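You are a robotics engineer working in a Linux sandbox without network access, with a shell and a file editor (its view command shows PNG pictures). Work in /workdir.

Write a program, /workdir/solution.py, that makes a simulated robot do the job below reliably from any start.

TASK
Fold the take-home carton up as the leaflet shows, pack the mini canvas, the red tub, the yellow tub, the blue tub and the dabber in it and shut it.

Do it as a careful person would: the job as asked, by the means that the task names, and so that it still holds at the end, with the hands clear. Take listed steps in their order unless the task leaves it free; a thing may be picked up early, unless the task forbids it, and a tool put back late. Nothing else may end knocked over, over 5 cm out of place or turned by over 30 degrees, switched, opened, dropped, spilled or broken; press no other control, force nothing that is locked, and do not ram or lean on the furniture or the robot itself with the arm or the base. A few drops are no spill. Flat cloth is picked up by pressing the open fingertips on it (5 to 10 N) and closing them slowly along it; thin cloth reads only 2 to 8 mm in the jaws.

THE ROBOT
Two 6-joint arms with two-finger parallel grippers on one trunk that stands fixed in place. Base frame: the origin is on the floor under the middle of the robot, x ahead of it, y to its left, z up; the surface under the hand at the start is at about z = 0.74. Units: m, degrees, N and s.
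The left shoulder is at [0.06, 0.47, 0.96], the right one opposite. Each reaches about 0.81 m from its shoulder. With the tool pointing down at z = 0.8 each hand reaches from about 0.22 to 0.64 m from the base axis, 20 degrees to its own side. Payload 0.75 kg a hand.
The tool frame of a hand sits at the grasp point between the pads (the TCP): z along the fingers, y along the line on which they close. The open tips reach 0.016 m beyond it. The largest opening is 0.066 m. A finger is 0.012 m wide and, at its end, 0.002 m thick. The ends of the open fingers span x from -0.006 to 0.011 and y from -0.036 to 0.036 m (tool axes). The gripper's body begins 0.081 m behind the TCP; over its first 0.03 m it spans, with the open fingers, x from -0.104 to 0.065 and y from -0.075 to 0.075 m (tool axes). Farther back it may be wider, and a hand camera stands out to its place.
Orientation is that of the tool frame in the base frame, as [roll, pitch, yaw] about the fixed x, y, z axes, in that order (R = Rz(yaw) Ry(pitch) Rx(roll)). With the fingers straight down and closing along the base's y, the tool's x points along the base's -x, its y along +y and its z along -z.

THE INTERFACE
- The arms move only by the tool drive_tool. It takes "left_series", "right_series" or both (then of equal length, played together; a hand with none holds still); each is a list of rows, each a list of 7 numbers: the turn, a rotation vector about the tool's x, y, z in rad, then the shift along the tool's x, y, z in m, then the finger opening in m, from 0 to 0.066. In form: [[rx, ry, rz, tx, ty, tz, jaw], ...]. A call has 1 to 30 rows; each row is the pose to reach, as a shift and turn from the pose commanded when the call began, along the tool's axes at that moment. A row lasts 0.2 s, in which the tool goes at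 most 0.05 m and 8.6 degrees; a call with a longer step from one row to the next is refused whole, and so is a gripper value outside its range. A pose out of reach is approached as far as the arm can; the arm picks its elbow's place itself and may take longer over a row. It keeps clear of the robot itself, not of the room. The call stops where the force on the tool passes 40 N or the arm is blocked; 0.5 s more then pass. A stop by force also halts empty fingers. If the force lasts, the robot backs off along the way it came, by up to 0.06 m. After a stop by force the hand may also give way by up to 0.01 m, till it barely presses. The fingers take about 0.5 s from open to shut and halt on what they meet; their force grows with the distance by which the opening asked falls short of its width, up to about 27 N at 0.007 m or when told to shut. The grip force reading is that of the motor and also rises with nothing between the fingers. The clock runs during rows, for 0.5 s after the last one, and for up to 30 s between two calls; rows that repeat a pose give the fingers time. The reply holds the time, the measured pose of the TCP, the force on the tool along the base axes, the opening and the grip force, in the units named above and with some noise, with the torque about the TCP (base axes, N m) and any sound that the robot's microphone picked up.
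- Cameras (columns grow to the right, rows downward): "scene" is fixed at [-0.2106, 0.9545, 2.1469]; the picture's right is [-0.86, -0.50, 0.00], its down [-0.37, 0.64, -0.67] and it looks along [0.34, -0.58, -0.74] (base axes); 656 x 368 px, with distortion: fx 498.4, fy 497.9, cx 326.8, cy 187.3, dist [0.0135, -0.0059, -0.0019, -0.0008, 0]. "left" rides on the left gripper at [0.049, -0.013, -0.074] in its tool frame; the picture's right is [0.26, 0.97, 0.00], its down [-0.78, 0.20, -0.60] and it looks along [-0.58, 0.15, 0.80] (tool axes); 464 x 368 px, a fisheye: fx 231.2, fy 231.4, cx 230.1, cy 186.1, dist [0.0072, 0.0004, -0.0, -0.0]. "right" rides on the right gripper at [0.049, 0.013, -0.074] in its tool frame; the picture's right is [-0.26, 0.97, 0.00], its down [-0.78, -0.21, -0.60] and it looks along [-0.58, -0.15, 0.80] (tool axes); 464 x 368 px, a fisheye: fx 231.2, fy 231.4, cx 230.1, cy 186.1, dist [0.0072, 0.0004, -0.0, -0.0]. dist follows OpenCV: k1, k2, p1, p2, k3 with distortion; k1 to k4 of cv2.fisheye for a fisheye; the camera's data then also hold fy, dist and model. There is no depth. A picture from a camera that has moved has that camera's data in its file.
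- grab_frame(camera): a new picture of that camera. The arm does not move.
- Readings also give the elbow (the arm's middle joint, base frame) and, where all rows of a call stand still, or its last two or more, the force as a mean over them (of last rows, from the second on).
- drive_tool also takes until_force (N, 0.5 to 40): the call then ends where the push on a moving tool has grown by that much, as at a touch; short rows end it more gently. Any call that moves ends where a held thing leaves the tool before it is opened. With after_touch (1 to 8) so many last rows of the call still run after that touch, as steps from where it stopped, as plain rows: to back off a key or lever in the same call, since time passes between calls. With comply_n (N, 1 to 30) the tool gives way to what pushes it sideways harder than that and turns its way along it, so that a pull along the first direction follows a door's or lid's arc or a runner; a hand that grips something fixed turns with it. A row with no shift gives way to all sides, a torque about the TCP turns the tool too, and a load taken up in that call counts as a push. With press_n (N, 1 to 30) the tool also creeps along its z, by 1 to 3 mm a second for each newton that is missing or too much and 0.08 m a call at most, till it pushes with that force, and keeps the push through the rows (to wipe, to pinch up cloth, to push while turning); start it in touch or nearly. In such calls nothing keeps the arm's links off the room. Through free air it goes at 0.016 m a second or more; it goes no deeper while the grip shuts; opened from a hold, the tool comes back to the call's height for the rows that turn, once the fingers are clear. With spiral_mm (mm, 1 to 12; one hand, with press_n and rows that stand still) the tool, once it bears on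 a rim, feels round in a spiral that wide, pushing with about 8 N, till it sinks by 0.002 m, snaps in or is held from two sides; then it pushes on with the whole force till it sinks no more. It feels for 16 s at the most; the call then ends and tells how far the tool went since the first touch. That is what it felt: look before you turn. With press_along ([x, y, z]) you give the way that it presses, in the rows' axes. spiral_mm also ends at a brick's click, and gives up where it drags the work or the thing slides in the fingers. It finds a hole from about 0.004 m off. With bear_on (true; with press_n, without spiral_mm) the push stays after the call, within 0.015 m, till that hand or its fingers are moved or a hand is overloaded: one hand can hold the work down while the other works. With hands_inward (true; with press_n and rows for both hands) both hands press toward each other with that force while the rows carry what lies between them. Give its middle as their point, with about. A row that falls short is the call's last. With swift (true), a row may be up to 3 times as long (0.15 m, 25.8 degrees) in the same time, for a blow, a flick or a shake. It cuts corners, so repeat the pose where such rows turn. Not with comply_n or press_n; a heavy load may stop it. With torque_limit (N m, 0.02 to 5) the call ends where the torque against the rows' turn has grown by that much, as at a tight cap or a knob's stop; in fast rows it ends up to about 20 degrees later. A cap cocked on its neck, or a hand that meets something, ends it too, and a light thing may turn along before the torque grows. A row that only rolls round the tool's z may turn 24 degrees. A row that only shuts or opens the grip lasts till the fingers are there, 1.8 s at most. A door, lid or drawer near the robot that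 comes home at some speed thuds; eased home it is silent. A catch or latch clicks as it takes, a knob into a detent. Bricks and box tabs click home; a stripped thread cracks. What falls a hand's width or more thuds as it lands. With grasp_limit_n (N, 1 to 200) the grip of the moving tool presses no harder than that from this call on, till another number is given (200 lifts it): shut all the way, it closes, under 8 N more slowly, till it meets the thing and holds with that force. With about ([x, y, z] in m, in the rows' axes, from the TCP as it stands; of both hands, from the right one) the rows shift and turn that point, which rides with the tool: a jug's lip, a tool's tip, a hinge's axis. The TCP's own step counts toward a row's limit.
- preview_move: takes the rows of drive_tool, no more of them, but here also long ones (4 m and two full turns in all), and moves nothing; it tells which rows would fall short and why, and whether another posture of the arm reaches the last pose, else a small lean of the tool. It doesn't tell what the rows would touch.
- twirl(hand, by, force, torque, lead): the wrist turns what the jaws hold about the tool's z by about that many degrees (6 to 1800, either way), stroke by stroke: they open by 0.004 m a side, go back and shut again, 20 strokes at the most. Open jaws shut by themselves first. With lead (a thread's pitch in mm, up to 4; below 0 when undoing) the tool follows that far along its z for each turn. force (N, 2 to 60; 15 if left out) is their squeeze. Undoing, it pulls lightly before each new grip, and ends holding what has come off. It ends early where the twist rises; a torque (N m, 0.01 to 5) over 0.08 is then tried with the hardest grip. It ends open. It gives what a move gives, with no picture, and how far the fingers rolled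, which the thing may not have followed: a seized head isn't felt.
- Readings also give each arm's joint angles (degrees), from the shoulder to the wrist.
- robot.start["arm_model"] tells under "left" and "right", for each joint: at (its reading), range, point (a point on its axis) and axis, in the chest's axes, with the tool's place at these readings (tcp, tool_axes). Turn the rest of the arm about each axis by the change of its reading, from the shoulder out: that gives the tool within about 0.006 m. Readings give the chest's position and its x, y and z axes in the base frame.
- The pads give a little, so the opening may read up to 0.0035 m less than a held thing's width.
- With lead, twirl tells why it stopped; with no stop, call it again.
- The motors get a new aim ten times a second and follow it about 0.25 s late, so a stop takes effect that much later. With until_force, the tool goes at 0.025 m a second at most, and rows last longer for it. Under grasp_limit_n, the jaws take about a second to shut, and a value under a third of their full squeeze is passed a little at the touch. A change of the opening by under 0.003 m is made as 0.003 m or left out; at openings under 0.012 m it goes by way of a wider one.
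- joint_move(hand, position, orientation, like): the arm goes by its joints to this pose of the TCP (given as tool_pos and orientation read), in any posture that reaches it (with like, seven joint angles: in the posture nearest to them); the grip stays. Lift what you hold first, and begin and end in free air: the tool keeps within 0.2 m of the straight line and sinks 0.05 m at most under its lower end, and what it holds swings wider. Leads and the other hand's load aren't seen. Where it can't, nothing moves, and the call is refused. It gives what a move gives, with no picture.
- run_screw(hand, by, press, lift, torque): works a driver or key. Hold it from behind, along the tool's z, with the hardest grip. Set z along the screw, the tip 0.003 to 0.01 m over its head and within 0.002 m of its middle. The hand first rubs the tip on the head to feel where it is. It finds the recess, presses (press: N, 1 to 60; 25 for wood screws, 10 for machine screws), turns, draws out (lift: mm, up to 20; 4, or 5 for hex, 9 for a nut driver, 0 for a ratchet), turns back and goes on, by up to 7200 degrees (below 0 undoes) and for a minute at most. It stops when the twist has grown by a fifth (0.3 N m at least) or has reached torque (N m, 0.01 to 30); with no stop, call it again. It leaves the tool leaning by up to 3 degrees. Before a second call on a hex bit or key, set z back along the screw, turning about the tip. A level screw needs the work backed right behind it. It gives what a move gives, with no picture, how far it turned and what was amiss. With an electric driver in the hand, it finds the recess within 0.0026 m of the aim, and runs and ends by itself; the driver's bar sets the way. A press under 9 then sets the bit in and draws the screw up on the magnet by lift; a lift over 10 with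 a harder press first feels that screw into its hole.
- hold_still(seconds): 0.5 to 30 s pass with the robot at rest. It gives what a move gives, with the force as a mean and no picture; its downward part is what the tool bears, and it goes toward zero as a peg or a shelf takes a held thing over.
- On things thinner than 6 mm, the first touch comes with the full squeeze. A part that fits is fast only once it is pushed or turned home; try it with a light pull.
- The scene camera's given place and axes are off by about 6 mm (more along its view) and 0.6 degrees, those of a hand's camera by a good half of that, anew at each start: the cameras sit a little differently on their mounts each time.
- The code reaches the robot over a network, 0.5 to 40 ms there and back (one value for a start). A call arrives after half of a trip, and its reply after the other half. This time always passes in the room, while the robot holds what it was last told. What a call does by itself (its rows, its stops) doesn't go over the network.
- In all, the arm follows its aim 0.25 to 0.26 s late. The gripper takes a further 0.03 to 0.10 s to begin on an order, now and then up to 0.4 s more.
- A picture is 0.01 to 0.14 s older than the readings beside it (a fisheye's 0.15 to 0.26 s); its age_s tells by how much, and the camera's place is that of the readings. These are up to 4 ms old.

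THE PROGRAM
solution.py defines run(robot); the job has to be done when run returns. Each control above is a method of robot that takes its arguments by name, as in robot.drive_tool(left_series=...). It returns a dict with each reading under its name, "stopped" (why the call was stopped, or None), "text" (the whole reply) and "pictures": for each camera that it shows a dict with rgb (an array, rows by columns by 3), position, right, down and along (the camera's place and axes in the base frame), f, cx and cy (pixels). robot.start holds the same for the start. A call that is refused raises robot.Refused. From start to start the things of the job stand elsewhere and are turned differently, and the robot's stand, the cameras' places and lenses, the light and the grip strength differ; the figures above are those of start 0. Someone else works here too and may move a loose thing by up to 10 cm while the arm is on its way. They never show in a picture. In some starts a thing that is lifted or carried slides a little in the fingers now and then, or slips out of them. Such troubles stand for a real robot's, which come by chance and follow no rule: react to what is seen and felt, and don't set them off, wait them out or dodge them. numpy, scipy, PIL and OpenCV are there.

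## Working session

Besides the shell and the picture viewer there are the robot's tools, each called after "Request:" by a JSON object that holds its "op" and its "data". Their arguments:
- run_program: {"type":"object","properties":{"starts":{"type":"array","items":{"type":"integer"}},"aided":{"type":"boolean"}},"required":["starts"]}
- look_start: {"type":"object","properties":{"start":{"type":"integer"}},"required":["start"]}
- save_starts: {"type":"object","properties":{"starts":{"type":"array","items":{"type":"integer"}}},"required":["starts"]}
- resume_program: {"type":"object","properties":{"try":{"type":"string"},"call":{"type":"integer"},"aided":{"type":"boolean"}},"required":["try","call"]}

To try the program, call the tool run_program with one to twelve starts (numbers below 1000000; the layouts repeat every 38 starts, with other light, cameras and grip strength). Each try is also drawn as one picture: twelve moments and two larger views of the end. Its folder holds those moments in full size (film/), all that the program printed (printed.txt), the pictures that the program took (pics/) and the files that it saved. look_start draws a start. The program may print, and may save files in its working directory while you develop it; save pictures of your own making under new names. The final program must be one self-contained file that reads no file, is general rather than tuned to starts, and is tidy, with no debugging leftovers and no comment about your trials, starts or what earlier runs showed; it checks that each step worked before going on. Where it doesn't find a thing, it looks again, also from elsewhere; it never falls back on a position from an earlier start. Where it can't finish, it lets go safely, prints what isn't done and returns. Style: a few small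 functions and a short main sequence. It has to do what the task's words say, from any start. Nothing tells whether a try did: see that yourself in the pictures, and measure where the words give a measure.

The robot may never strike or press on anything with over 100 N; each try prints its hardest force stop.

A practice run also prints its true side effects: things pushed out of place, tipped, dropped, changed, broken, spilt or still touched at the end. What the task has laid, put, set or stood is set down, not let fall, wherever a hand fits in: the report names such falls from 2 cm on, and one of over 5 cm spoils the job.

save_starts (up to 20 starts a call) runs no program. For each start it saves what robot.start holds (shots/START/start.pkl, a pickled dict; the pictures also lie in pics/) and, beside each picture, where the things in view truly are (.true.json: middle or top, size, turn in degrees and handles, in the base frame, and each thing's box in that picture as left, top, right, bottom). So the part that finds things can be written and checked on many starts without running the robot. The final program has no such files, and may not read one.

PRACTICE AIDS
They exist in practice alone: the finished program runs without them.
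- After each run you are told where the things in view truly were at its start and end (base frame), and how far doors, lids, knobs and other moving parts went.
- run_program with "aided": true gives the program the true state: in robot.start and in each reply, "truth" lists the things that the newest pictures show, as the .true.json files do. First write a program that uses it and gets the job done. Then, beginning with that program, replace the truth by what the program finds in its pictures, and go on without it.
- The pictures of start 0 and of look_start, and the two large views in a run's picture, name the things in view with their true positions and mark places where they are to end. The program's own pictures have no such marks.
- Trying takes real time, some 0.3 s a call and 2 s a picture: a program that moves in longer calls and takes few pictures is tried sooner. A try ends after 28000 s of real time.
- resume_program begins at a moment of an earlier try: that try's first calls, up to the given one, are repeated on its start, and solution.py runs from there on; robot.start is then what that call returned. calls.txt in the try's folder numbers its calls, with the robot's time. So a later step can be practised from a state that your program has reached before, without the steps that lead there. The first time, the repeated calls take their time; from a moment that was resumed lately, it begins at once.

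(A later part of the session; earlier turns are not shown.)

View /workdir/scratch/m.png

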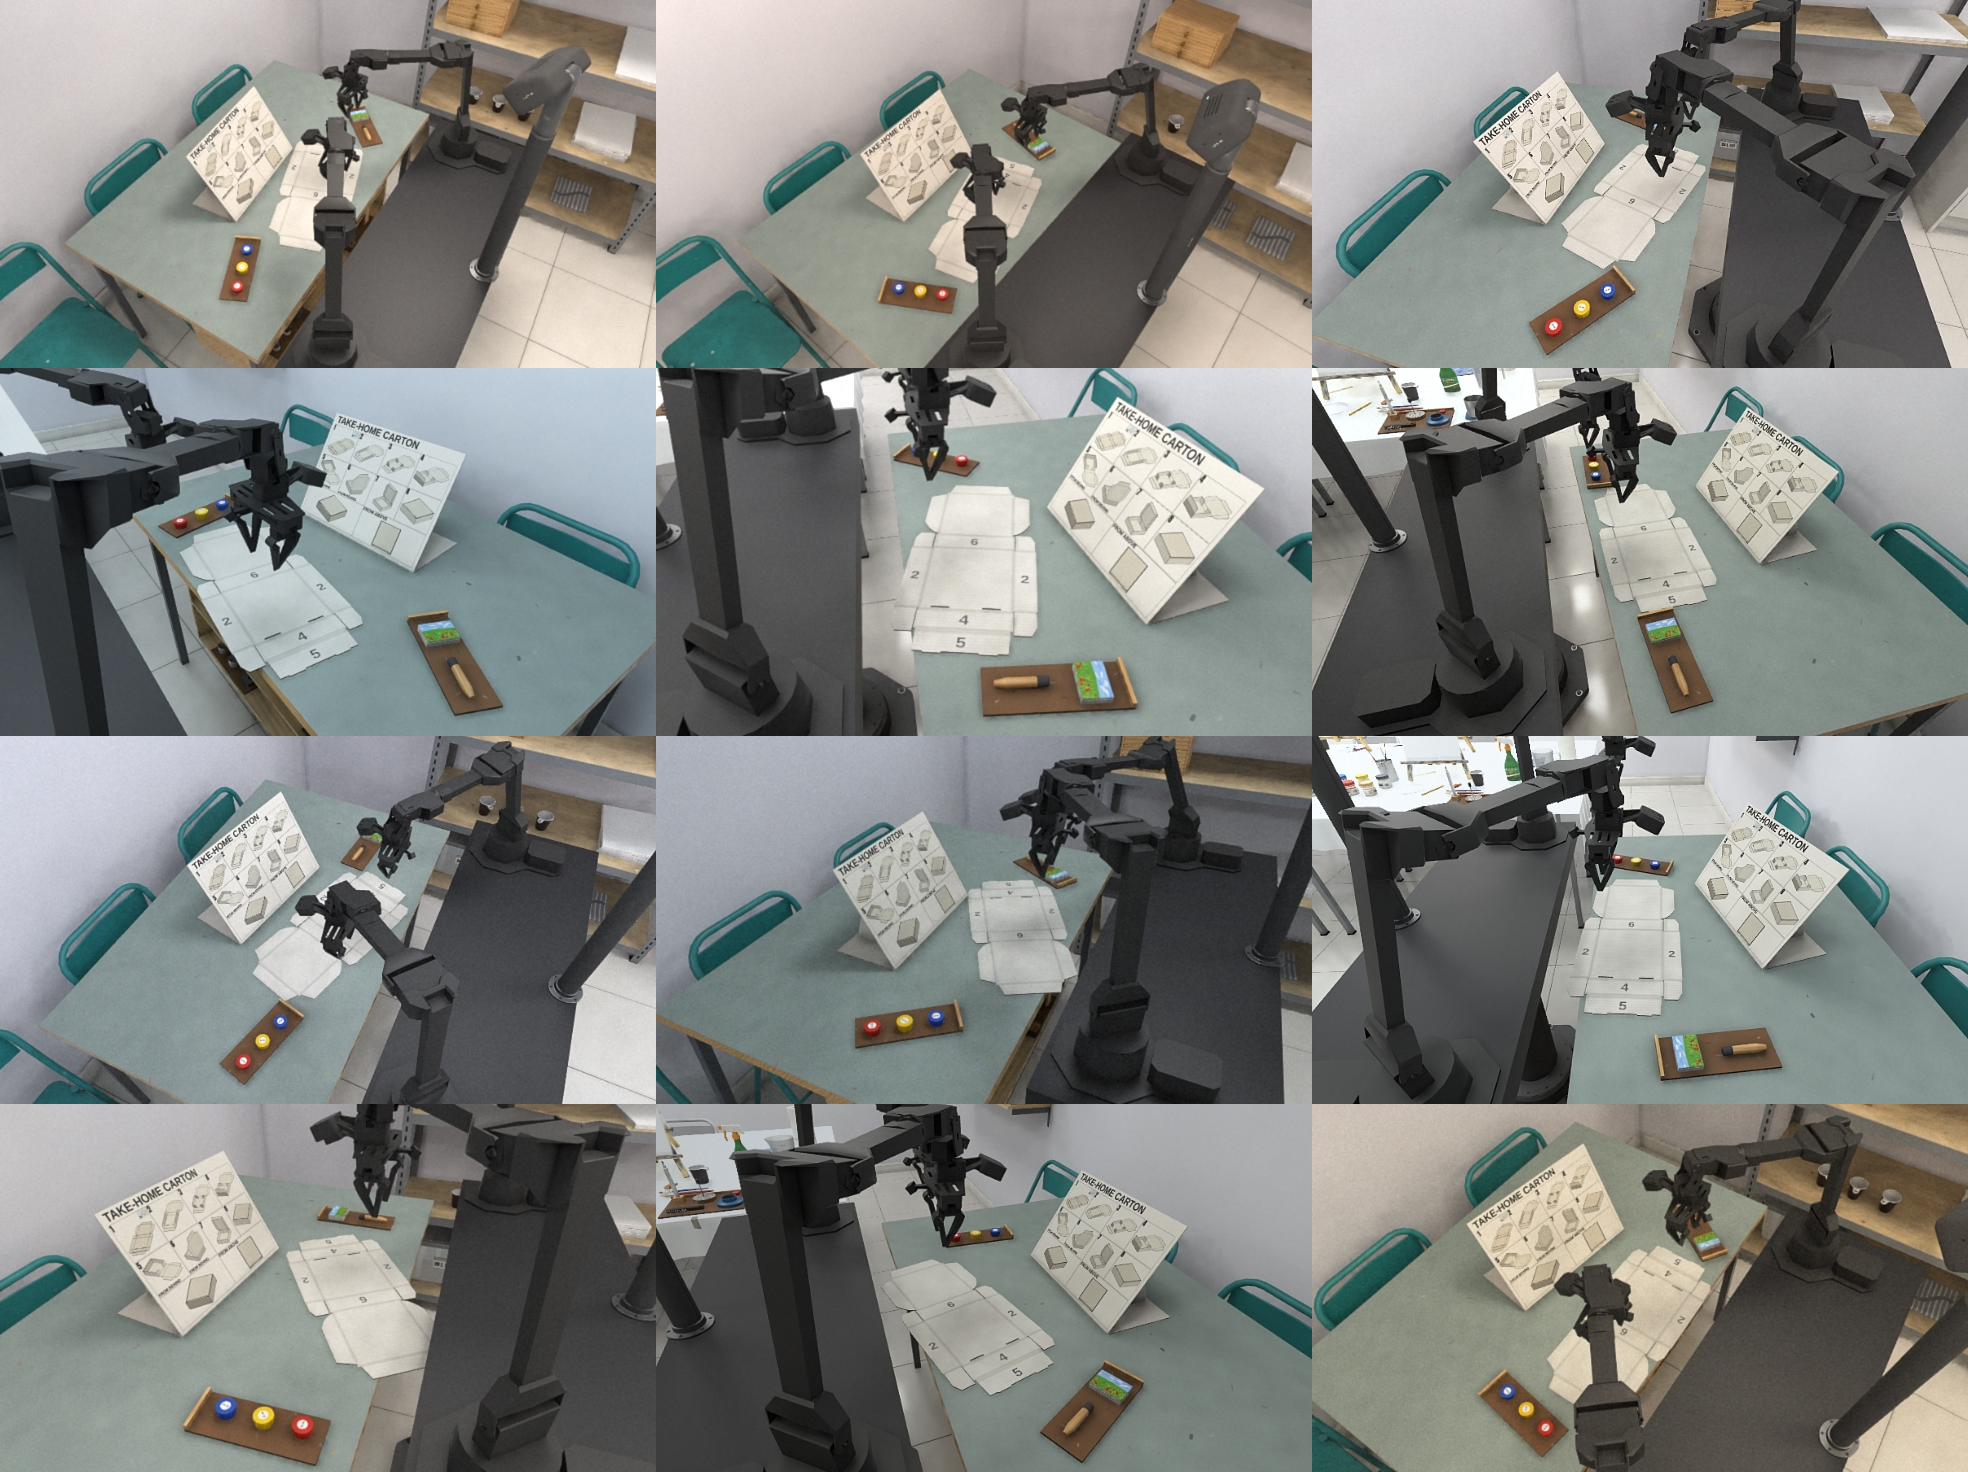

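View /workdir/scratch/l.png

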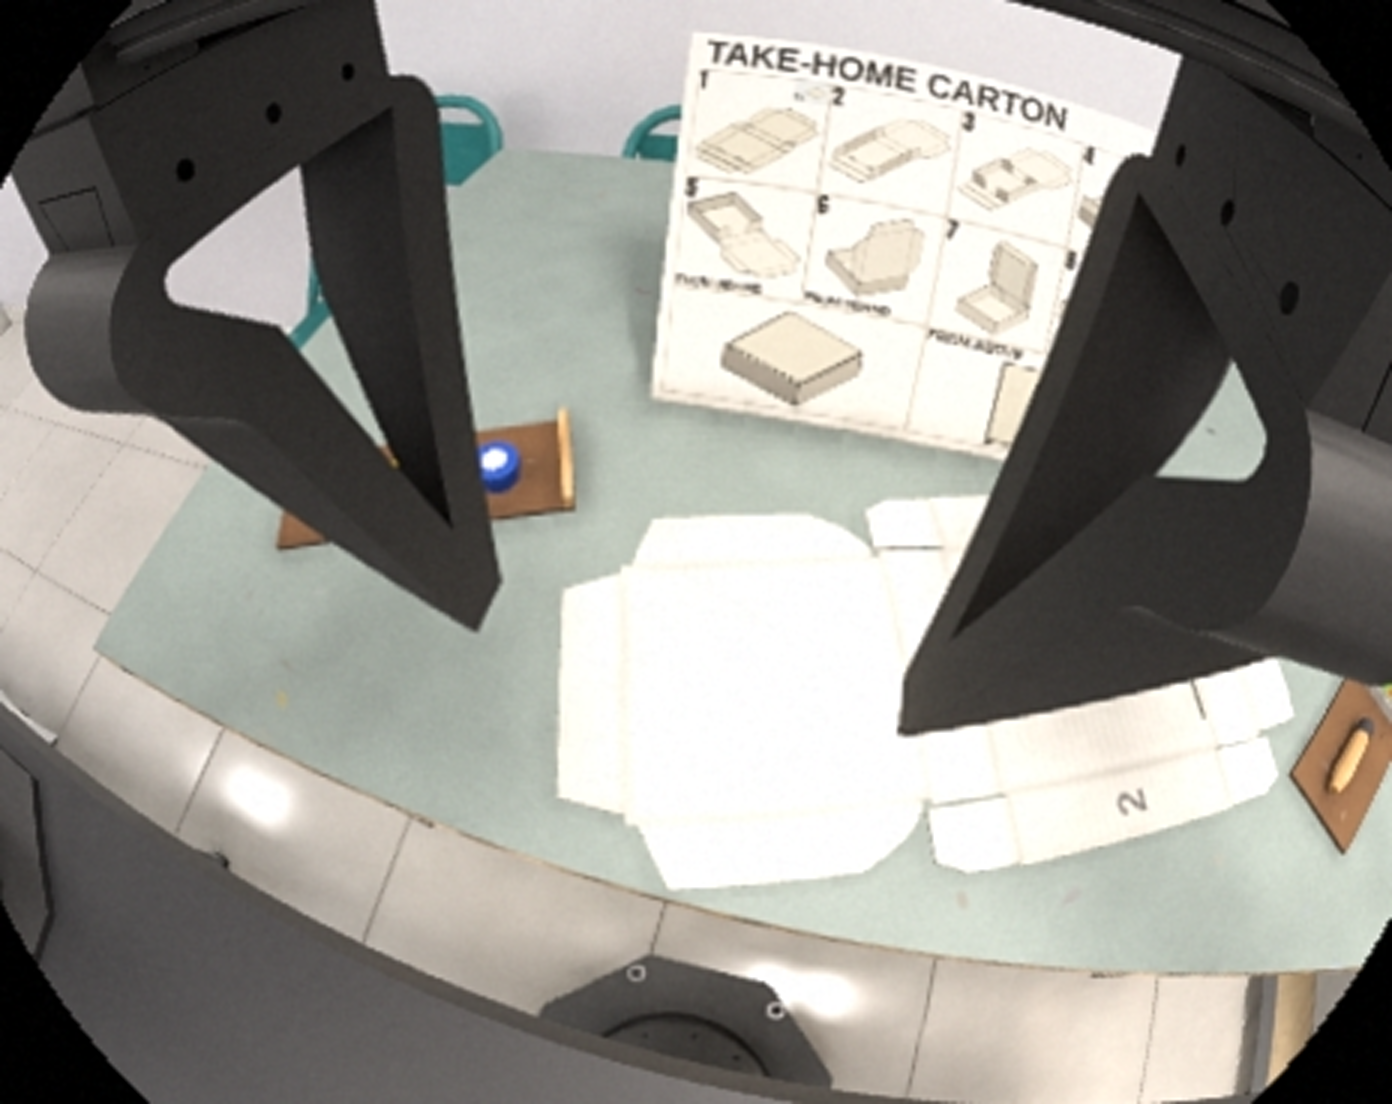

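View /workdir/scratch/r.png

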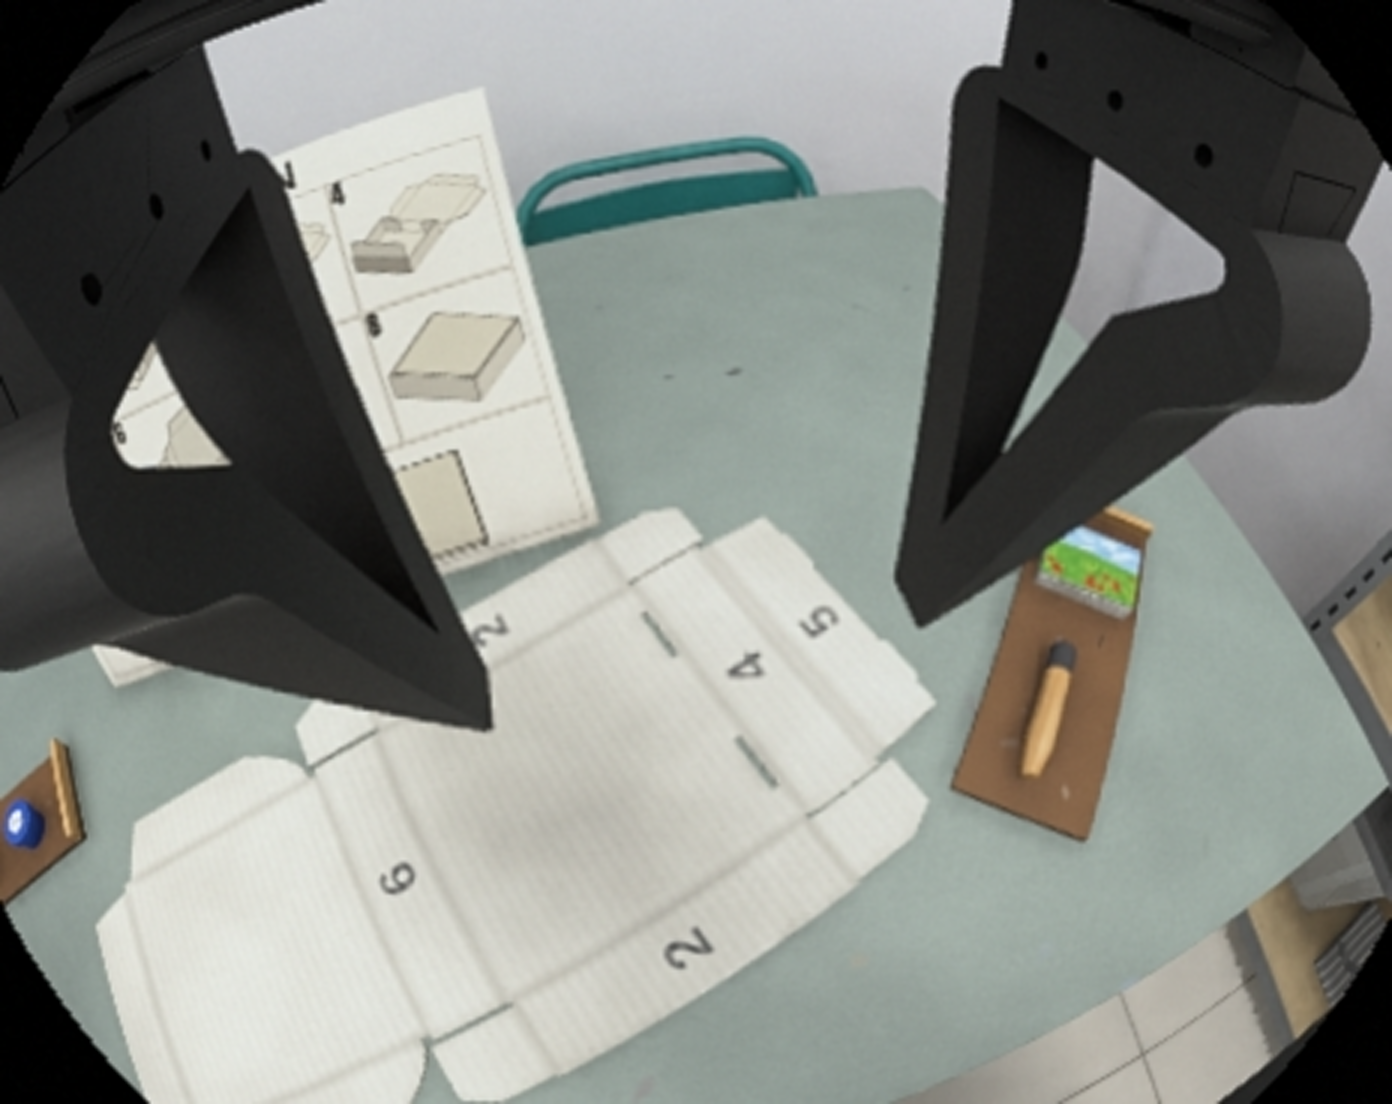

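```bash
cd /workdir; cat > solution.py <<'EOF'
import numpy as np, pickle
from scipy.spatial.transform import Rotation as Rot, Slerp

def rpy(o): return Rot.from_euler('xyz', o, degrees=True).as_matrix()

class Rig:
    def __init__(s, robot):
        s.r = robot; s.last = robot.start
        s.cmd = {h: s.pose(h) for h in ('left','right')}
        s.jaw = {h: 0.066 for h in ('left','right')}
    def pose(s, h):
        return np.array(s.last[h+'_tool_pos']), rpy(s.last[h+'_orientation'])
    def go(s, h, p, R=None, jaw=None, v=0.03, **kw):
        p0,R0 = s.cmd[h]; p=np.array(p,float)
        if R is None: R=R0
        if jaw is not None: s.jaw[h]=jaw
        rv = Rot.from_matrix(R0.T@R).as_rotvec(); d=R0.T@(p-p0)
        n=int(max(1,np.ceil(np.linalg.norm(d)/v),np.ceil(np.degrees(np.linalg.norm(rv))/7)))
        rows=[[*(rv*k/n),*(d*k/n),s.jaw[h]] for k in range(1,n+1)]
        rows=[[float(x) for x in r] for r in rows]
        s.last=s.r.drive_tool(**{h+'_series':rows},**kw)
        s.cmd[h]=(p,R)
        print(h,'cmd',p.round(4),'got',s.last[h+'_tool_pos'],s.last[h+'_orientation'],s.last[h+'_wrist_force'],s.last['stopped'], list(s.last.get('pictures',{})))
        return s.last

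def run(robot):
    g=Rig(robot)
    print([m for m in dir(robot) if not m.startswith('_')])
    D=lambda yaw=0,pitch=0: Rot.from_euler('z',yaw,degrees=True).as_matrix()@Rot.from_euler('y',-pitch,degrees=True).as_matrix()@np.diag([-1,1,-1.])
    r=g.go('right',[0.35,-0.45,1.05],D())
    print(r['text'])
    g.go('left',[0.52,0.08,1.0],D(0,20))
    robot.grab_frame(camera='left')
    g.go('left',[0.62,0.06,0.97],D(0,25))
    r=robot.grab_frame(camera='left'); print(r['text']); print(r.keys())
    g.go('left',[0.64,0.0,0.97],D(-10,25))
    robot.grab_frame(camera='left')
    g.go('left',[0.63,0.03,0.88],D(-10,25))
    robot.grab_frame(camera='left')
    g.go('left',[0.35,0.3,1.0],D(0,0))
    robot.grab_frame(camera='scene')
    g.go('right',[0.45,-0.25,0.95],D(20,-30))
    robot.grab_frame(camera='right')
    g.go('right',[0.48,-0.3,0.85],D(20,-30))
    robot.grab_frame(camera='right')
    g.go('right',[0.42,-0.33,0.77],D(70,20))
    robot.grab_frame(camera='right')
    g.go('right',[0.42,-0.33,1.0],D(0,0))
    print(robot.start['truth'])
EOF
```

```text
(no output)
```

Request:
{"op": "run_program", "data": {"starts": [0], "aided": true}}

```text
start 0: the program ran to its end; ended at 20 s after 18 calls; force stops 0; side effects: none; picture: runs/002_start0/film.png
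truly, at the start (base frame, m): take-home carton middle [0.484, -0.184, 0.741], turned 19.0 degrees; mini canvas middle [0.512, -0.541, 0.754], turned -134.0 degrees; take-home carton inside top [0.483, -0.182, 0.743], turned 19.0 degrees; red tub middle [0.449, 0.401, 0.756], turned -155.0 degrees; yellow tub middle [0.479, 0.336, 0.756], turned -115.0 degrees; blue tub middle [0.51, 0.27, 0.756], turned -75.0 degrees; dabber middle [0.433, -0.458, 0.754], turned -44.0 degrees; take-home carton left side middle [0.374, -0.221, 0.741], turned to 0.0 degrees (shut 90.0, open 0.0); take-home carton left front ear middle [0.413, -0.337, 0.741], turned to -0.0 degrees (shut 90.0, open 0.0); take-home carton front wall middle [0.522, -0.298, 0.741], turned to -0.0 degrees (shut 90.0, open 0.0); take-home carton left lid wing middle [0.307, 0.01, 0.741], turned to 0.0 degrees (shut 90.0, open 0.0); take-home carton wall top middle [0.531, -0.324, 0.741], turned to -0.0 degrees (shut 90.0, open 0.0); take-home carton left back ear middle [0.336, -0.107, 0.741], turned to 0.0 degrees (shut 90.0, open 0.0); take-home carton inner wall middle [0.539, -0.35, 0.741], turned to 0.0 degrees (shut 90.0, open 0.0); take-home carton lid flap middle [0.373, 0.145, 0.741], turned to 0.0 degrees (shut 90.0, open 0.0); take-home carton lid middle [0.408, 0.04, 0.741], turned to 0.0 degrees (shut 90.0, open 0.0)
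truly, at the end (base frame, m): take-home carton middle [0.484, -0.184, 0.741], turned 19.0 degrees; mini canvas middle [0.512, -0.541, 0.754], turned -134.0 degrees; take-home carton inside top [0.483, -0.182, 0.743], turned 19.0 degrees; red tub middle [0.449, 0.401, 0.756], turned -155.0 degrees; yellow tub middle [0.479, 0.336, 0.756], turned -115.0 degrees; blue tub middle [0.51, 0.27, 0.756], turned -75.0 degrees; dabber middle [0.433, -0.458, 0.754], turned -44.0 degrees; take-home carton left front ear middle [0.413, -0.337, 0.741], turned to -0.0 degrees (shut 90.0, open 0.0); take-home carton front wall middle [0.522, -0.298, 0.741], turned to -0.0 degrees (shut 90.0, open 0.0); take-home carton wall top middle [0.531, -0.324, 0.741], turned to -0.0 degrees (shut 90.0, open 0.0); take-home carton left side middle [0.374, -0.221, 0.741], turned to 0.0 degrees (shut 90.0, open 0.0); take-home carton inner wall middle [0.539, -0.35, 0.741], turned to 0.0 degrees (shut 90.0, open 0.0); canvas board middle [0.469, -0.5, 0.749], turned -134.0 degrees; take-home carton right front ear middle [0.632, -0.263, 0.741], turned to -0.0 degrees (shut 90.0, open 0.0); take-home carton left back ear middle [0.336, -0.107, 0.741], turned to 0.0 degrees (shut 90.0, open 0.0); take-home carton right side middle [0.593, -0.147, 0.741], turned to 0.0 degrees (shut 90.0, open 0.0)
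truly, parts that move: take-home carton left side turns from 90 (shut) to 0 (open) degrees: 0 at the start, 0 to 0 on the way, 0 at the end; take-home carton left front ear turns from 90 (shut) to 0 (open) degrees: -0 at the start, -0 to -0 on the way, -0 at the end; take-home carton front wall turns from 90 (shut) to 0 (open) degrees: -0 at the start, -0 to -0 on the way, -0 at the end; take-home carton left lid wing turns from 90 (shut) to 0 (open) degrees: 0 at the start, 0 to 0 on the way, 0 at the end; take-home carton wall top turns from 90 (shut) to 0 (open) degrees: -0 at the start, -0 to -0 on the way, -0 at the end; take-home carton left back ear turns from 90 (shut) to 0 (open) degrees: 0 at the start, 0 to 0 on the way, 0 at the end; take-home carton inner wall turns from 90 (shut) to 0 (open) degrees: 0 at the start, 0 to 0 on the way, 0 at the end; take-home carton lid flap turns from 90 (shut) to 0 (open) degrees: 0 at the start, 0 to 0 on the way, 0 at the end
size': [0.156, 0.156], 'yaw': 19.0}, {'name': 'red tub', 'centre': [0.449, 0.401, 0.756], 'size': [0.036, 0.036, 0.02], 'yaw': -155.0, 'tilt': 0, 'foot_top_z': [0.746, 0.766]}, {'name': 'yellow tub', 'centre': [0.479, 0.336, 0.756], 'size': [0.036, 0.036, 0.02], 'yaw': -115.0, 'tilt': 0, 'foot_top_z': [0.746, 0.766]}, {'name': 'blue tub', 'centre': [0.51, 0.27, 0.756], 'size': [0.036, 0.036, 0.02], 'yaw': -75.0, 'tilt': 0, 'foot_top_z': [0.746, 0.766]}, {'name': 'dabber', 'centre': [0.433, -0.458, 0.754], 'size': [0.09, 0.017, 0.017], 'yaw': -44.0, 'tilt': 0, 'foot_top_z': [0.746, 0.763]}, {'name': 'take-home carton left side', 'centre': [0.374, -0.221, 0.741], 'moves': 'turns', 'axis': [-0.32, 0.95, 0.0], 'pivot': [0.397, -0.213, 0.741], 'now': 0.0, 'shut_open': [90.0, 0.0]}, {'name': 'take-home carton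 left front ear', 'centre': [0.413, -0.337, 0.741], 'handles': [[0.43, -0.355, 0.741]], 'moves': 'turns', 'axis': [-0.95, -0.32, 0.0], 'pivot': [0.403, -0.309, 0.741], 'now': -0.0, 'shut_open': [90.0, 0.0]}, {'name': 'take-home carton front wall', 'centre': [0.522, -0.298, 0.741], 'moves': 'turns', 'axis': [-0.95, -0.32, 0.0], 'pivot': [0.514, -0.275, 0.741], 'now': -0.0, 'shut_open': [90.0, 0.0]}, {'name': 'take-home carton left lid wing', 'centre': [0.307, 0.01, 0.741], 'handles': [[0.291, 0.016, 0.741]], 'moves': 'turns', 'axis': [-0.32, 0.95, 0.0], 'pivot': [0.326, 0.013, 0.741], 'now': 0.0, 'shut_open': [90.0, 0.0]}, {'name': 'take-home carton wall top', 'centre': [0.531, -0.324, 0.741], 'moves': 'turns', 'axis': [-0.95, -0.32, 0.0], 'pivot': [0.53, -0.321, 0.741], 'now': -0.0, 'shut_open': [90.0, 0.0]}, {'name': 'take-home carton left back ear', 'centre': [0.336, -0.107, 0.741], 'handles': [[0.338, -0.084, 0.741]], 'moves': 'turns', 'axis': [0.95, 0.32, 0.0], 'pivot': [0.344, -0.132, 0.741], 'now': 0.0, 'shut_open': [90.0, 0.0]}, {'name': 'take-home carton inner wall', 'centre': [0.539, -0.35, 0.741], 'handles': [[0.544, -0.364, 0.741]], 'moves': 'turns', 'axis': [-0.95, -0.32, 0.0], 'pivot': [0.532, -0.327, 0.741], 'now': 0.0, 'shut_open': [90.0, 0.0]}, {'name': 'take-home carton lid flap', 'centre': [0.373, 0.145, 0.741], 'handles': [[0.369, 0.157, 0.741]], 'moves': 'turns', 'axis': [0.95, 0.32, 0.0], 'pivot': [0.379, 0.127, 0.741], 'now': 0.0, 'shut_open': [90.0, 0.0]}, {'name': 'take-home carton lid', 'centre': [0.408, 0.04, 0.741], 'moves': 'turns', 'axis': [0.95, 0.32, 0.0], 'pivot': [0.437, -0.047, 0.741], 'now': 0.0, 'shut_open': [90.0, 0.0]}]
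```

```bash
cd /workdir; ls -R runs/002_start0; cut -c1-260 runs/002_start0/printed.txt | head -90; cat runs/002_start0/calls.txt | cut -c1-200
```

```text
runs/002_start0:
calls.txt
film
film.png
pics
printed.txt
solution.py

runs/002_start0/film:
00_0s.png
01_0s.png
02_5s.png
03_5s.png
04_11s.png
05_11s.png
06_11s.png
07_11s.png
08_17s.png
09_17s.png
10_20s.png
11_20s.png

runs/002_start0/pics:
000_left.json
000_left.png
000_right.json
000_right.png
000_scene.json
000_scene.png
003_left.json
003_left.png
006_left.json
006_left.png
008_left.json
008_left.png
010_left.json
010_left.png
013_scene.json
013_scene.png
015_right.json
015_right.png
017_right.json
017_right.png
020_right.json
020_right.png
['Refused', 'start']
right cmd [ 0.35 -0.45  1.05] got [0.3521, -0.4477, 1.0498] [179.5, -0.2, 179.7] [6.3, 2.1, 2.8] None []
clock: 2.0
left_tool_pos: [0.282, 0.0665, 1.0637]
left_orientation: [178.9, -0.6, 179.8]
left_wrist_force: [0.8, -1.2, 0.9]
left_ft_torque: [0.08, 0.05, -0.02]
left_finger_gap: 0.066
left_grasp_force: 0.0
left_joint angles: [61.2, 22.3, 0.0, 58.4, 0.0, 100.6, 60.9]
left_elbow: [0.142, 0.3219, 1.2149]
right_tool_pos: [0.3521, -0.4477, 1.0498]
right_orientation: [179.5, -0.2, 179.7]
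right_wrist_force: [6.3, 2.1, 2.8]
right_ft_torque: [-0.03, -0.11, -0.11]
right_finger_gap: 0.066
right_grasp_force: 0.0
right_joint angles: [4.0, -12.4, 0.0, 105.5, 0.5, 87.1, 4.3]
right_elbow: [0.0541, -0.47, 1.266]
right joints allow a turn about the tool's z of: [170.0, -170.0]
chest position: [-0.0003, 0.0001, 0.96]
chest axes: [[1.0, 0.0, 0.0], [0.0, 1.0, 0.0], [0.0, 0.0, 1.0]]
left cmd [0.52 0.08 1.  ] got [0.516, 0.0778, 1.0005] [-179.6, 19.4, -179.6] [-9.8, 8.6, -3.0] None []
left cmd [0.62 0.06 0.97] got [0.5319, 0.0729, 1.0006] [-178.9, 21.0, -179.7] [-4.9, 4.4, -0.1] None []
taken
dict_keys(['stopped', 'text', 'taken', 'truth', 'pictures'])
left cmd [0.64 0.   0.97] got [0.5316, 0.0732, 0.9909] [-179.9, 20.2, 179.7] [-4.8, 3.4, 0.2] None []
left cmd [0.63 0.03 0.88] got [0.5086, 0.0997, 0.8896] [179.1, 19.2, 178.6] [8.6, -9.0, -1.5] None []
left cmd [0.35 0.3  1.  ] got [0.2051, 0.3213, 1.0468] [-180.0, -3.8, -171.0] [2.7, -4.0, 2.1] None []
right cmd [ 0.45 -0.25  0.95] got [0.4484, -0.2493, 0.9488] [-179.9, -29.7, -160.7] [-13.1, -6.6, -2.6] None []
right cmd [ 0.48 -0.3   0.85] got [0.481, -0.2925, 0.8555] [-180.0, -29.4, -160.3] [1.8, 1.6, 2.2] None []
right cmd [ 0.42 -0.33  0.77] got [0.42, -0.3239, 0.7694] [179.5, 20.2, -109.8] [7.1, 1.9, -3.5] None []
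right cmd [ 0.42 -0.33  1.  ] got [0.4177, -0.332, 0.9936] [179.9, -0.8, 179.9] [-3.5, -2.0, -3.8] None []
[{'name': 'take-home carton', 'centre': [0.484, -0.184, 0.741], 'size': [0.183, 0.193, 0.003], 'yaw': 19.0, 'tilt': 0, 'foot_top_z': [0.74, 0.743]}, {'name': 'mini canvas', 'centre': [0.512, -0.541, 0.754], 'size': [0.07, 0.05, 0.016], 'yaw': -134.0, 'tilt': 0
1 2.0 s drive_tool
2 4.3 s drive_tool
3 4.3 s grab_frame
4 5.3 s drive_tool
5 5.3 s grab_frame
6 6.0 s drive_tool
7 6.1 s grab_frame
8 7.5 s drive_tool
9 7.5 s grab_frame
10 10.8 s drive_tool
11 10.8 s grab_frame
12 13.2 s drive_tool
13 13.2 s grab_frame
14 14.6 s drive_tool
15 14.6 s grab_frame
16 17.2 s drive_tool
17 17.2 s grab_frame
18 20.0 s drive_tool
```

```bash
cd /workdir; cat > scratch/v.py <<'EOF'
#!/usr/bin/env python3
import sys,cv2,numpy as np
# usage: v.py out scale cols files...
out,sc,cols=sys.argv[1],float(sys.argv[2]),int(sys.argv[3])
ims=[]
for f in sys.argv[4:]:
    im=cv2.imread(f)
    if '_left' in f or '_right' in f: im=cv2.rotate(im,cv2.ROTATE_180)
    im=cv2.resize(im,None,fx=sc,fy=sc,interpolation=cv2.INTER_CUBIC if sc>=1 else cv2.INTER_AREA)
    cv2.putText(im,f.split('/')[-1][:-4],(4,14),0,0.45,(0,255,255),1)
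    ims.append(im)
H=max(i.shape[0] for i in ims);W=max(i.shape[1] for i in ims)
ims=[np.pad(i,((0,H-i.shape[0]),(0,W-i.shape[1]),(0,0))) for i in ims]
while len(ims)%cols: ims.append(np.zeros((H,W,3),np.uint8))
cv2.imwrite(out,np.vstack([np.hstack(ims[i:i+cols]) for i in range(0,len(ims),cols)]))
EOF
P=runs/002_start0/pics; python3 scratch/v.py scratch/a.png 2 2 $P/006_left.png $P/010_left.png $P/015_right.png $P/020_right.png
```

```text
(no output)
```

View /workdir/scratch/a.png

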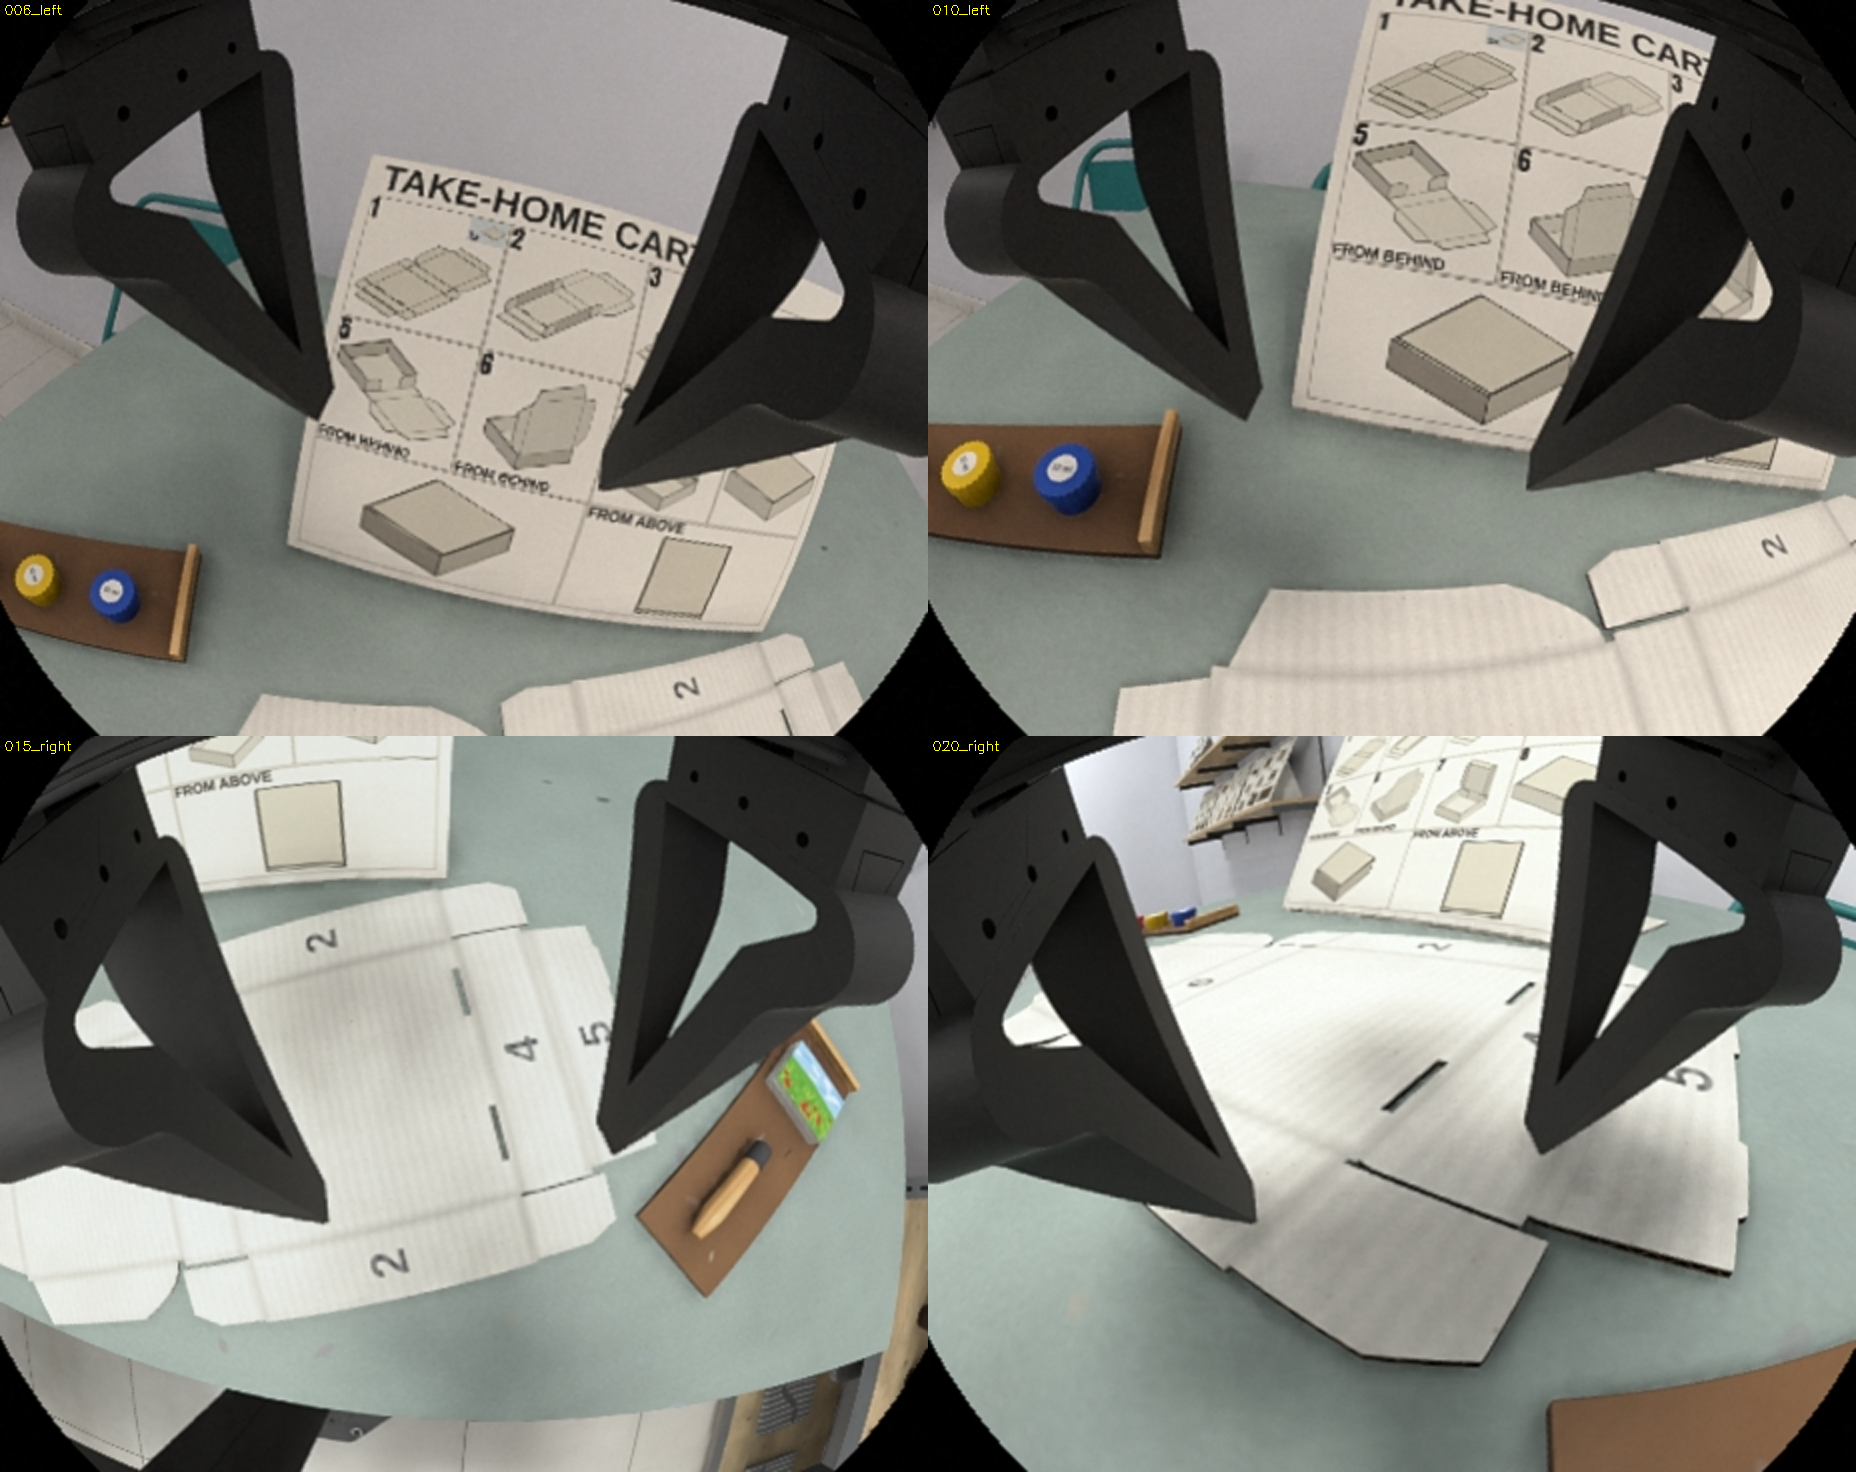

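```bash
cd /workdir; cat > scratch/geo.py <<'EOF'
import json,numpy as np,collections,pickle
acc=collections.defaultdict(list)
for i in range(20):
    T={}
    for c in ['scene','left','right']:
        for t in json.load(open(f'shots/{i}/pics/000_{c}.true.json'))['things']: T[t['name']]=t
    C=T['take-home carton'];c=np.array(C['centre'][:2]);a=np.radians(C['yaw'])
    # refine yaw from lid flap & inner wall
    try:
        d=np.array(T['take-home carton lid flap']['centre'][:2])-np.array(T['take-home carton inner wall']['centre'][:2]); a=np.arctan2(d[1],d[0])-np.pi/2
    except KeyError: print(i,'noref'); continue
    R=np.array([[np.cos(a),np.sin(a)],[-np.sin(a),np.cos(a)]])
    for n,t in T.items():
        if 'carton' in n:
            for k in ['centre','pivot','top']:
                if k in t: acc[n,k].append(R@(np.array(t[k][:2])-c))
            if 'handles' in t: acc[n,'h'].append(R@(np.array(t['handles'][0][:2])-c))
        elif i<2 and 'tub' not in n: print(t)
for k,v in sorted(acc.items()): print(k,len(v),(np.mean(v,0)*1000).round(1),(np.std(v,0)*1000).round(1))
for i in range(20):
    s=pickle.load(open(f'shots/{i}/start.pkl','rb'))
    print(i,s['chest position'],s['arm_model']['left']['point'][1],s['left_tool_pos'],s['right_tool_pos'],s['pictures']['scene']['position'],s['pictures']['scene']['f'],s['pictures']['left']['f'],s['pictures']['left']['rgb'].shape)
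EOF
python3 scratch/geo.py
```

```text
{'name': 'mini canvas', 'centre': [0.512, -0.541, 0.754], 'size': [0.07, 0.05, 0.016], 'yaw': -134.0, 'tilt': 0, 'foot_top_z': [0.746, 0.762], 'box': [84, 160, 120, 192]}
{'name': 'dabber', 'centre': [0.433, -0.458, 0.754], 'size': [0.09, 0.017, 0.017], 'yaw': -44.0, 'tilt': 0, 'foot_top_z': [0.746, 0.763], 'box': [105, 108, 124, 155]}
1 noref
2 noref
3 noref
4 noref
5 noref
7 noref
8 noref
9 noref
10 noref
11 noref
12 noref
13 noref
18 noref
19 noref
('take-home carton', 'centre') 6 [0. 0.] [0. 0.]
('take-home carton back wall', 'centre') 2 [1.000e-01 1.211e+02] [0.2 0. ]
('take-home carton back wall', 'pivot') 2 [ 0.1 96.6] [0.2 0.5]
('take-home carton front wall', 'centre') 6 [-1.000e-01 -1.207e+02] [0.2 0.4]
('take-home carton front wall', 'pivot') 6 [ -0.2 -96.6] [0.2 0.5]
('take-home carton inner wall', 'centre') 6 [-1.000e-01 -1.751e+02] [0.3 0.4]
('take-home carton inner wall', 'h') 6 [  -0.2 -190.8] [0.3 0.7]
('take-home carton inner wall', 'pivot') 6 [-1.000e-01 -1.516e+02] [0.1 0.5]
('take-home carton inside', 'top') 6 [-0.4  1.7] [0.3 0.5]
('take-home carton left back ear', 'centre') 4 [-115.7  120.2] [0.2 0.5]
('take-home carton left back ear', 'h') 4 [-106.   140.9] [0.5 0.3]
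('take-home carton left back ear', 'pivot') 4 [-116.2   93.4] [0.3 0.6]
('take-home carton left front ear', 'centre') 6 [-115.7 -122.6] [0.4 0.2]
('take-home carton left front ear', 'h') 6 [-105.9 -145.2] [0.3 0.5]
('take-home carton left front ear', 'pivot') 6 [-116.3  -93.2] [0.3 0.3]
('take-home carton left lid wing', 'centre') 4 [-105.8  239.7] [0.2 0.6]
('take-home carton left lid wing', 'h') 4 [-119.   250.4] [0.3 0.4]
('take-home carton left lid wing', 'pivot') 4 [-86.8 236.3] [0.3 0.5]
('take-home carton left side', 'centre') 6 [-115.8   -0.2] [0.3 0.5]
('take-home carton left side', 'pivot') 6 [-91.6  -0.1] [0.4 0.4]
('take-home carton lid', 'centre') 4 [-2.000e-01  2.363e+02] [0.5 0.3]
('take-home carton lid', 'pivot') 4 [ -0.4 144.4] [0.5 0.4]
('take-home carton lid flap', 'centre') 6 [-1.000e-01  3.471e+02] [0.3 0.3]
('take-home carton lid flap', 'h') 6 [-3.000e-01  3.593e+02] [0.4 0.3]
('take-home carton lid flap', 'pivot') 6 [ -0.4 327.7] [0.3 0.5]
('take-home carton right lid wing', 'centre') 1 [105.1 239.6] [0. 0.]
('take-home carton right lid wing', 'h') 1 [118.6 250. ] [0. 0.]
('take-home carton right lid wing', 'pivot') 1 [ 86.5 236. ] [0. 0.]
('take-home carton right side', 'centre') 2 [ 1.155e+02 -1.000e-01] [0.6 0.4]
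('take-home carton right side', 'pivot') 2 [91.4 -0.1] [0.7 0.4]
('take-home carton wall top', 'centre') 6 [-1.00e-01 -1.48e+02] [0.3 0.4]
('take-home carton wall top', 'pivot') 6 [  -0.  -144.7] [0.2 0.3]
0 [-0.0003, 0.0001, 0.96] [0.06, 0.47, 0.0] [0.282, 0.0664, 1.0637] [0.4044, -0.2559, 1.0406] [-0.2106  0.9545  2.1469] 498.4 231.2 (368, 464, 3)
1 [0.0002, -0.0, 0.9598] [0.06, 0.47, 0.0] [0.3223, 0.1446, 1.0282] [0.3785, -0.1754, 0.9974] [-0.2715  0.8978  2.2048] 498.4 231.2 (368, 464, 3)
2 [0.0001, 0.0001, 0.9601] [0.06, 0.47, 0.0] [0.3462, 0.235, 1.0687] [0.3403, -0.0892, 1.0042] [0.243  0.7818 1.5149] 340.6 231.2 (368, 464, 3)
3 [0.0, -0.0002, 0.9599] [0.06, 0.47, 0.0] [0.3345, 0.1134, 0.9741] [0.3986, -0.2328, 0.9806] [ 0.0943 -0.7829  1.4065] 455.9 231.2 (368, 464, 3)
4 [0.0, 0.0, 0.9599] [0.06, 0.47, 0.0] [0.3313, 0.1232, 0.9962] [0.3297, -0.1265, 1.0079] [ 0.2773 -0.8359  1.3749] 455.2 231.2 (368, 464, 3)
5 [-0.0001, -0.0, 0.96] [0.06, 0.47, 0.0] [0.337, 0.1064, 1.004] [0.3703, -0.1926, 1.0282] [ 0.2434 -0.8545  1.458 ] 370.7 231.2 (368, 464, 3)
6 [-0.0001, 0.0001, 0.96] [0.06, 0.47, 0.0] [0.3604, 0.2113, 0.9773] [0.3362, -0.1047, 0.982] [0.1075 0.8341 1.9191] 461.4 231.2 (368, 464, 3)
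7 [-0.0, -0.0001, 0.96] [0.06, 0.47, 0.0] [0.309, 0.1737, 1.0507] [0.3468, -0.0563, 0.9991] [0.0031 1.1538 1.5938] 498.4 231.2 (368, 464, 3)
8 [0.0001, 0.0001, 0.9599] [0.06, 0.47, 0.0] [0.3466, 0.234, 1.0699] [0.3313, -0.122, 1.0303] [ 0.3938 -0.7517  1.403 ] 356.6 231.2 (368, 464, 3)
9 [-0.0001, -0.0, 0.9601] [0.06, 0.47, 0.0] [0.3092, 0.173, 1.0713] [0.3933, -0.1352, 0.9687] [0.1818 0.8536 1.3826] 428.2 231.2 (368, 464, 3)
10 [0.0, 0.0001, 0.9599] [0.06, 0.47, 0.0] [0.3672, 0.1992, 1.0036] [0.3183, -0.1539, 1.044] [ 0.1574 -0.8221  1.3775] 394.4 231.2 (368, 464, 3)
11 [0.0001, -0.0001, 0.96] [0.06, 0.47, 0.0] [0.33, 0.1255, 0.9966] [0.3133, -0.1645, 1.0663] [-0.0191  0.5486  1.9516] 487.2 231.2 (368, 464, 3)
12 [-0.0001, 0.0001, 0.96] [0.06, 0.47, 0.0] [0.3305, 0.1249, 0.9932] [0.3175, -0.1535, 1.0511] [-0.4882  0.8841  2.0016] 498.4 231.2 (368, 464, 3)
13 [0.0, -0.0001, 0.9601] [0.06, 0.47, 0.0] [0.3378, 0.1019, 1.0194] [0.3278, -0.1309, 1.0293] [ 0.1567 -1.1025  1.5846] 498.4 231.2 (368, 464, 3)
14 [-0.0, -0.0001, 0.96] [0.06, 0.47, 0.0] [0.3636, 0.2065, 1.0467] [0.3265, -0.1359, 1.0164] [ 0.1099 -0.8383  1.3607] 455.3 231.2 (368, 464, 3)
15 [0.0001, 0.0002, 0.9599] [0.06, 0.47, 0.0] [0.3423, 0.2397, 1.0287] [0.3422, -0.0813, 0.9651] [ 0.2166 -0.6723  1.5549] 391.2 231.2 (368, 464, 3)
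16 [0.0001, 0.0, 0.96] [0.06, 0.47, 0.0] [0.3319, 0.1206, 1.042] [0.358, -0.2143, 0.9698] [ 0.1432 -0.9966  1.7226] 498.4 231.2 (368, 464, 3)
17 [-0.0, 0.0001, 0.9601] [0.06, 0.47, 0.0] [0.4789, 0.3478, 0.9648] [0.3338, -0.1131, 0.9933] [ 0.2546 -0.8125  1.3826] 372.9 231.2 (368, 464, 3)
18 [0.0002, 0.0001, 0.9599] [0.06, 0.47, 0.0] [0.3205, 0.1501, 1.0606] [0.2783, -0.0775, 1.0579] [0.2053 1.0938 1.5849] 498.4 231.2 (368, 464, 3)
19 [-0.0, -0.0001, 0.9602] [0.06, 0.47, 0.0] [0.3179, 0.1553, 1.0555] [0.343, -0.0793, 1.0197] [ 0.1325 -0.7525  1.4324] 434.3 231.2 (368, 464, 3)
```

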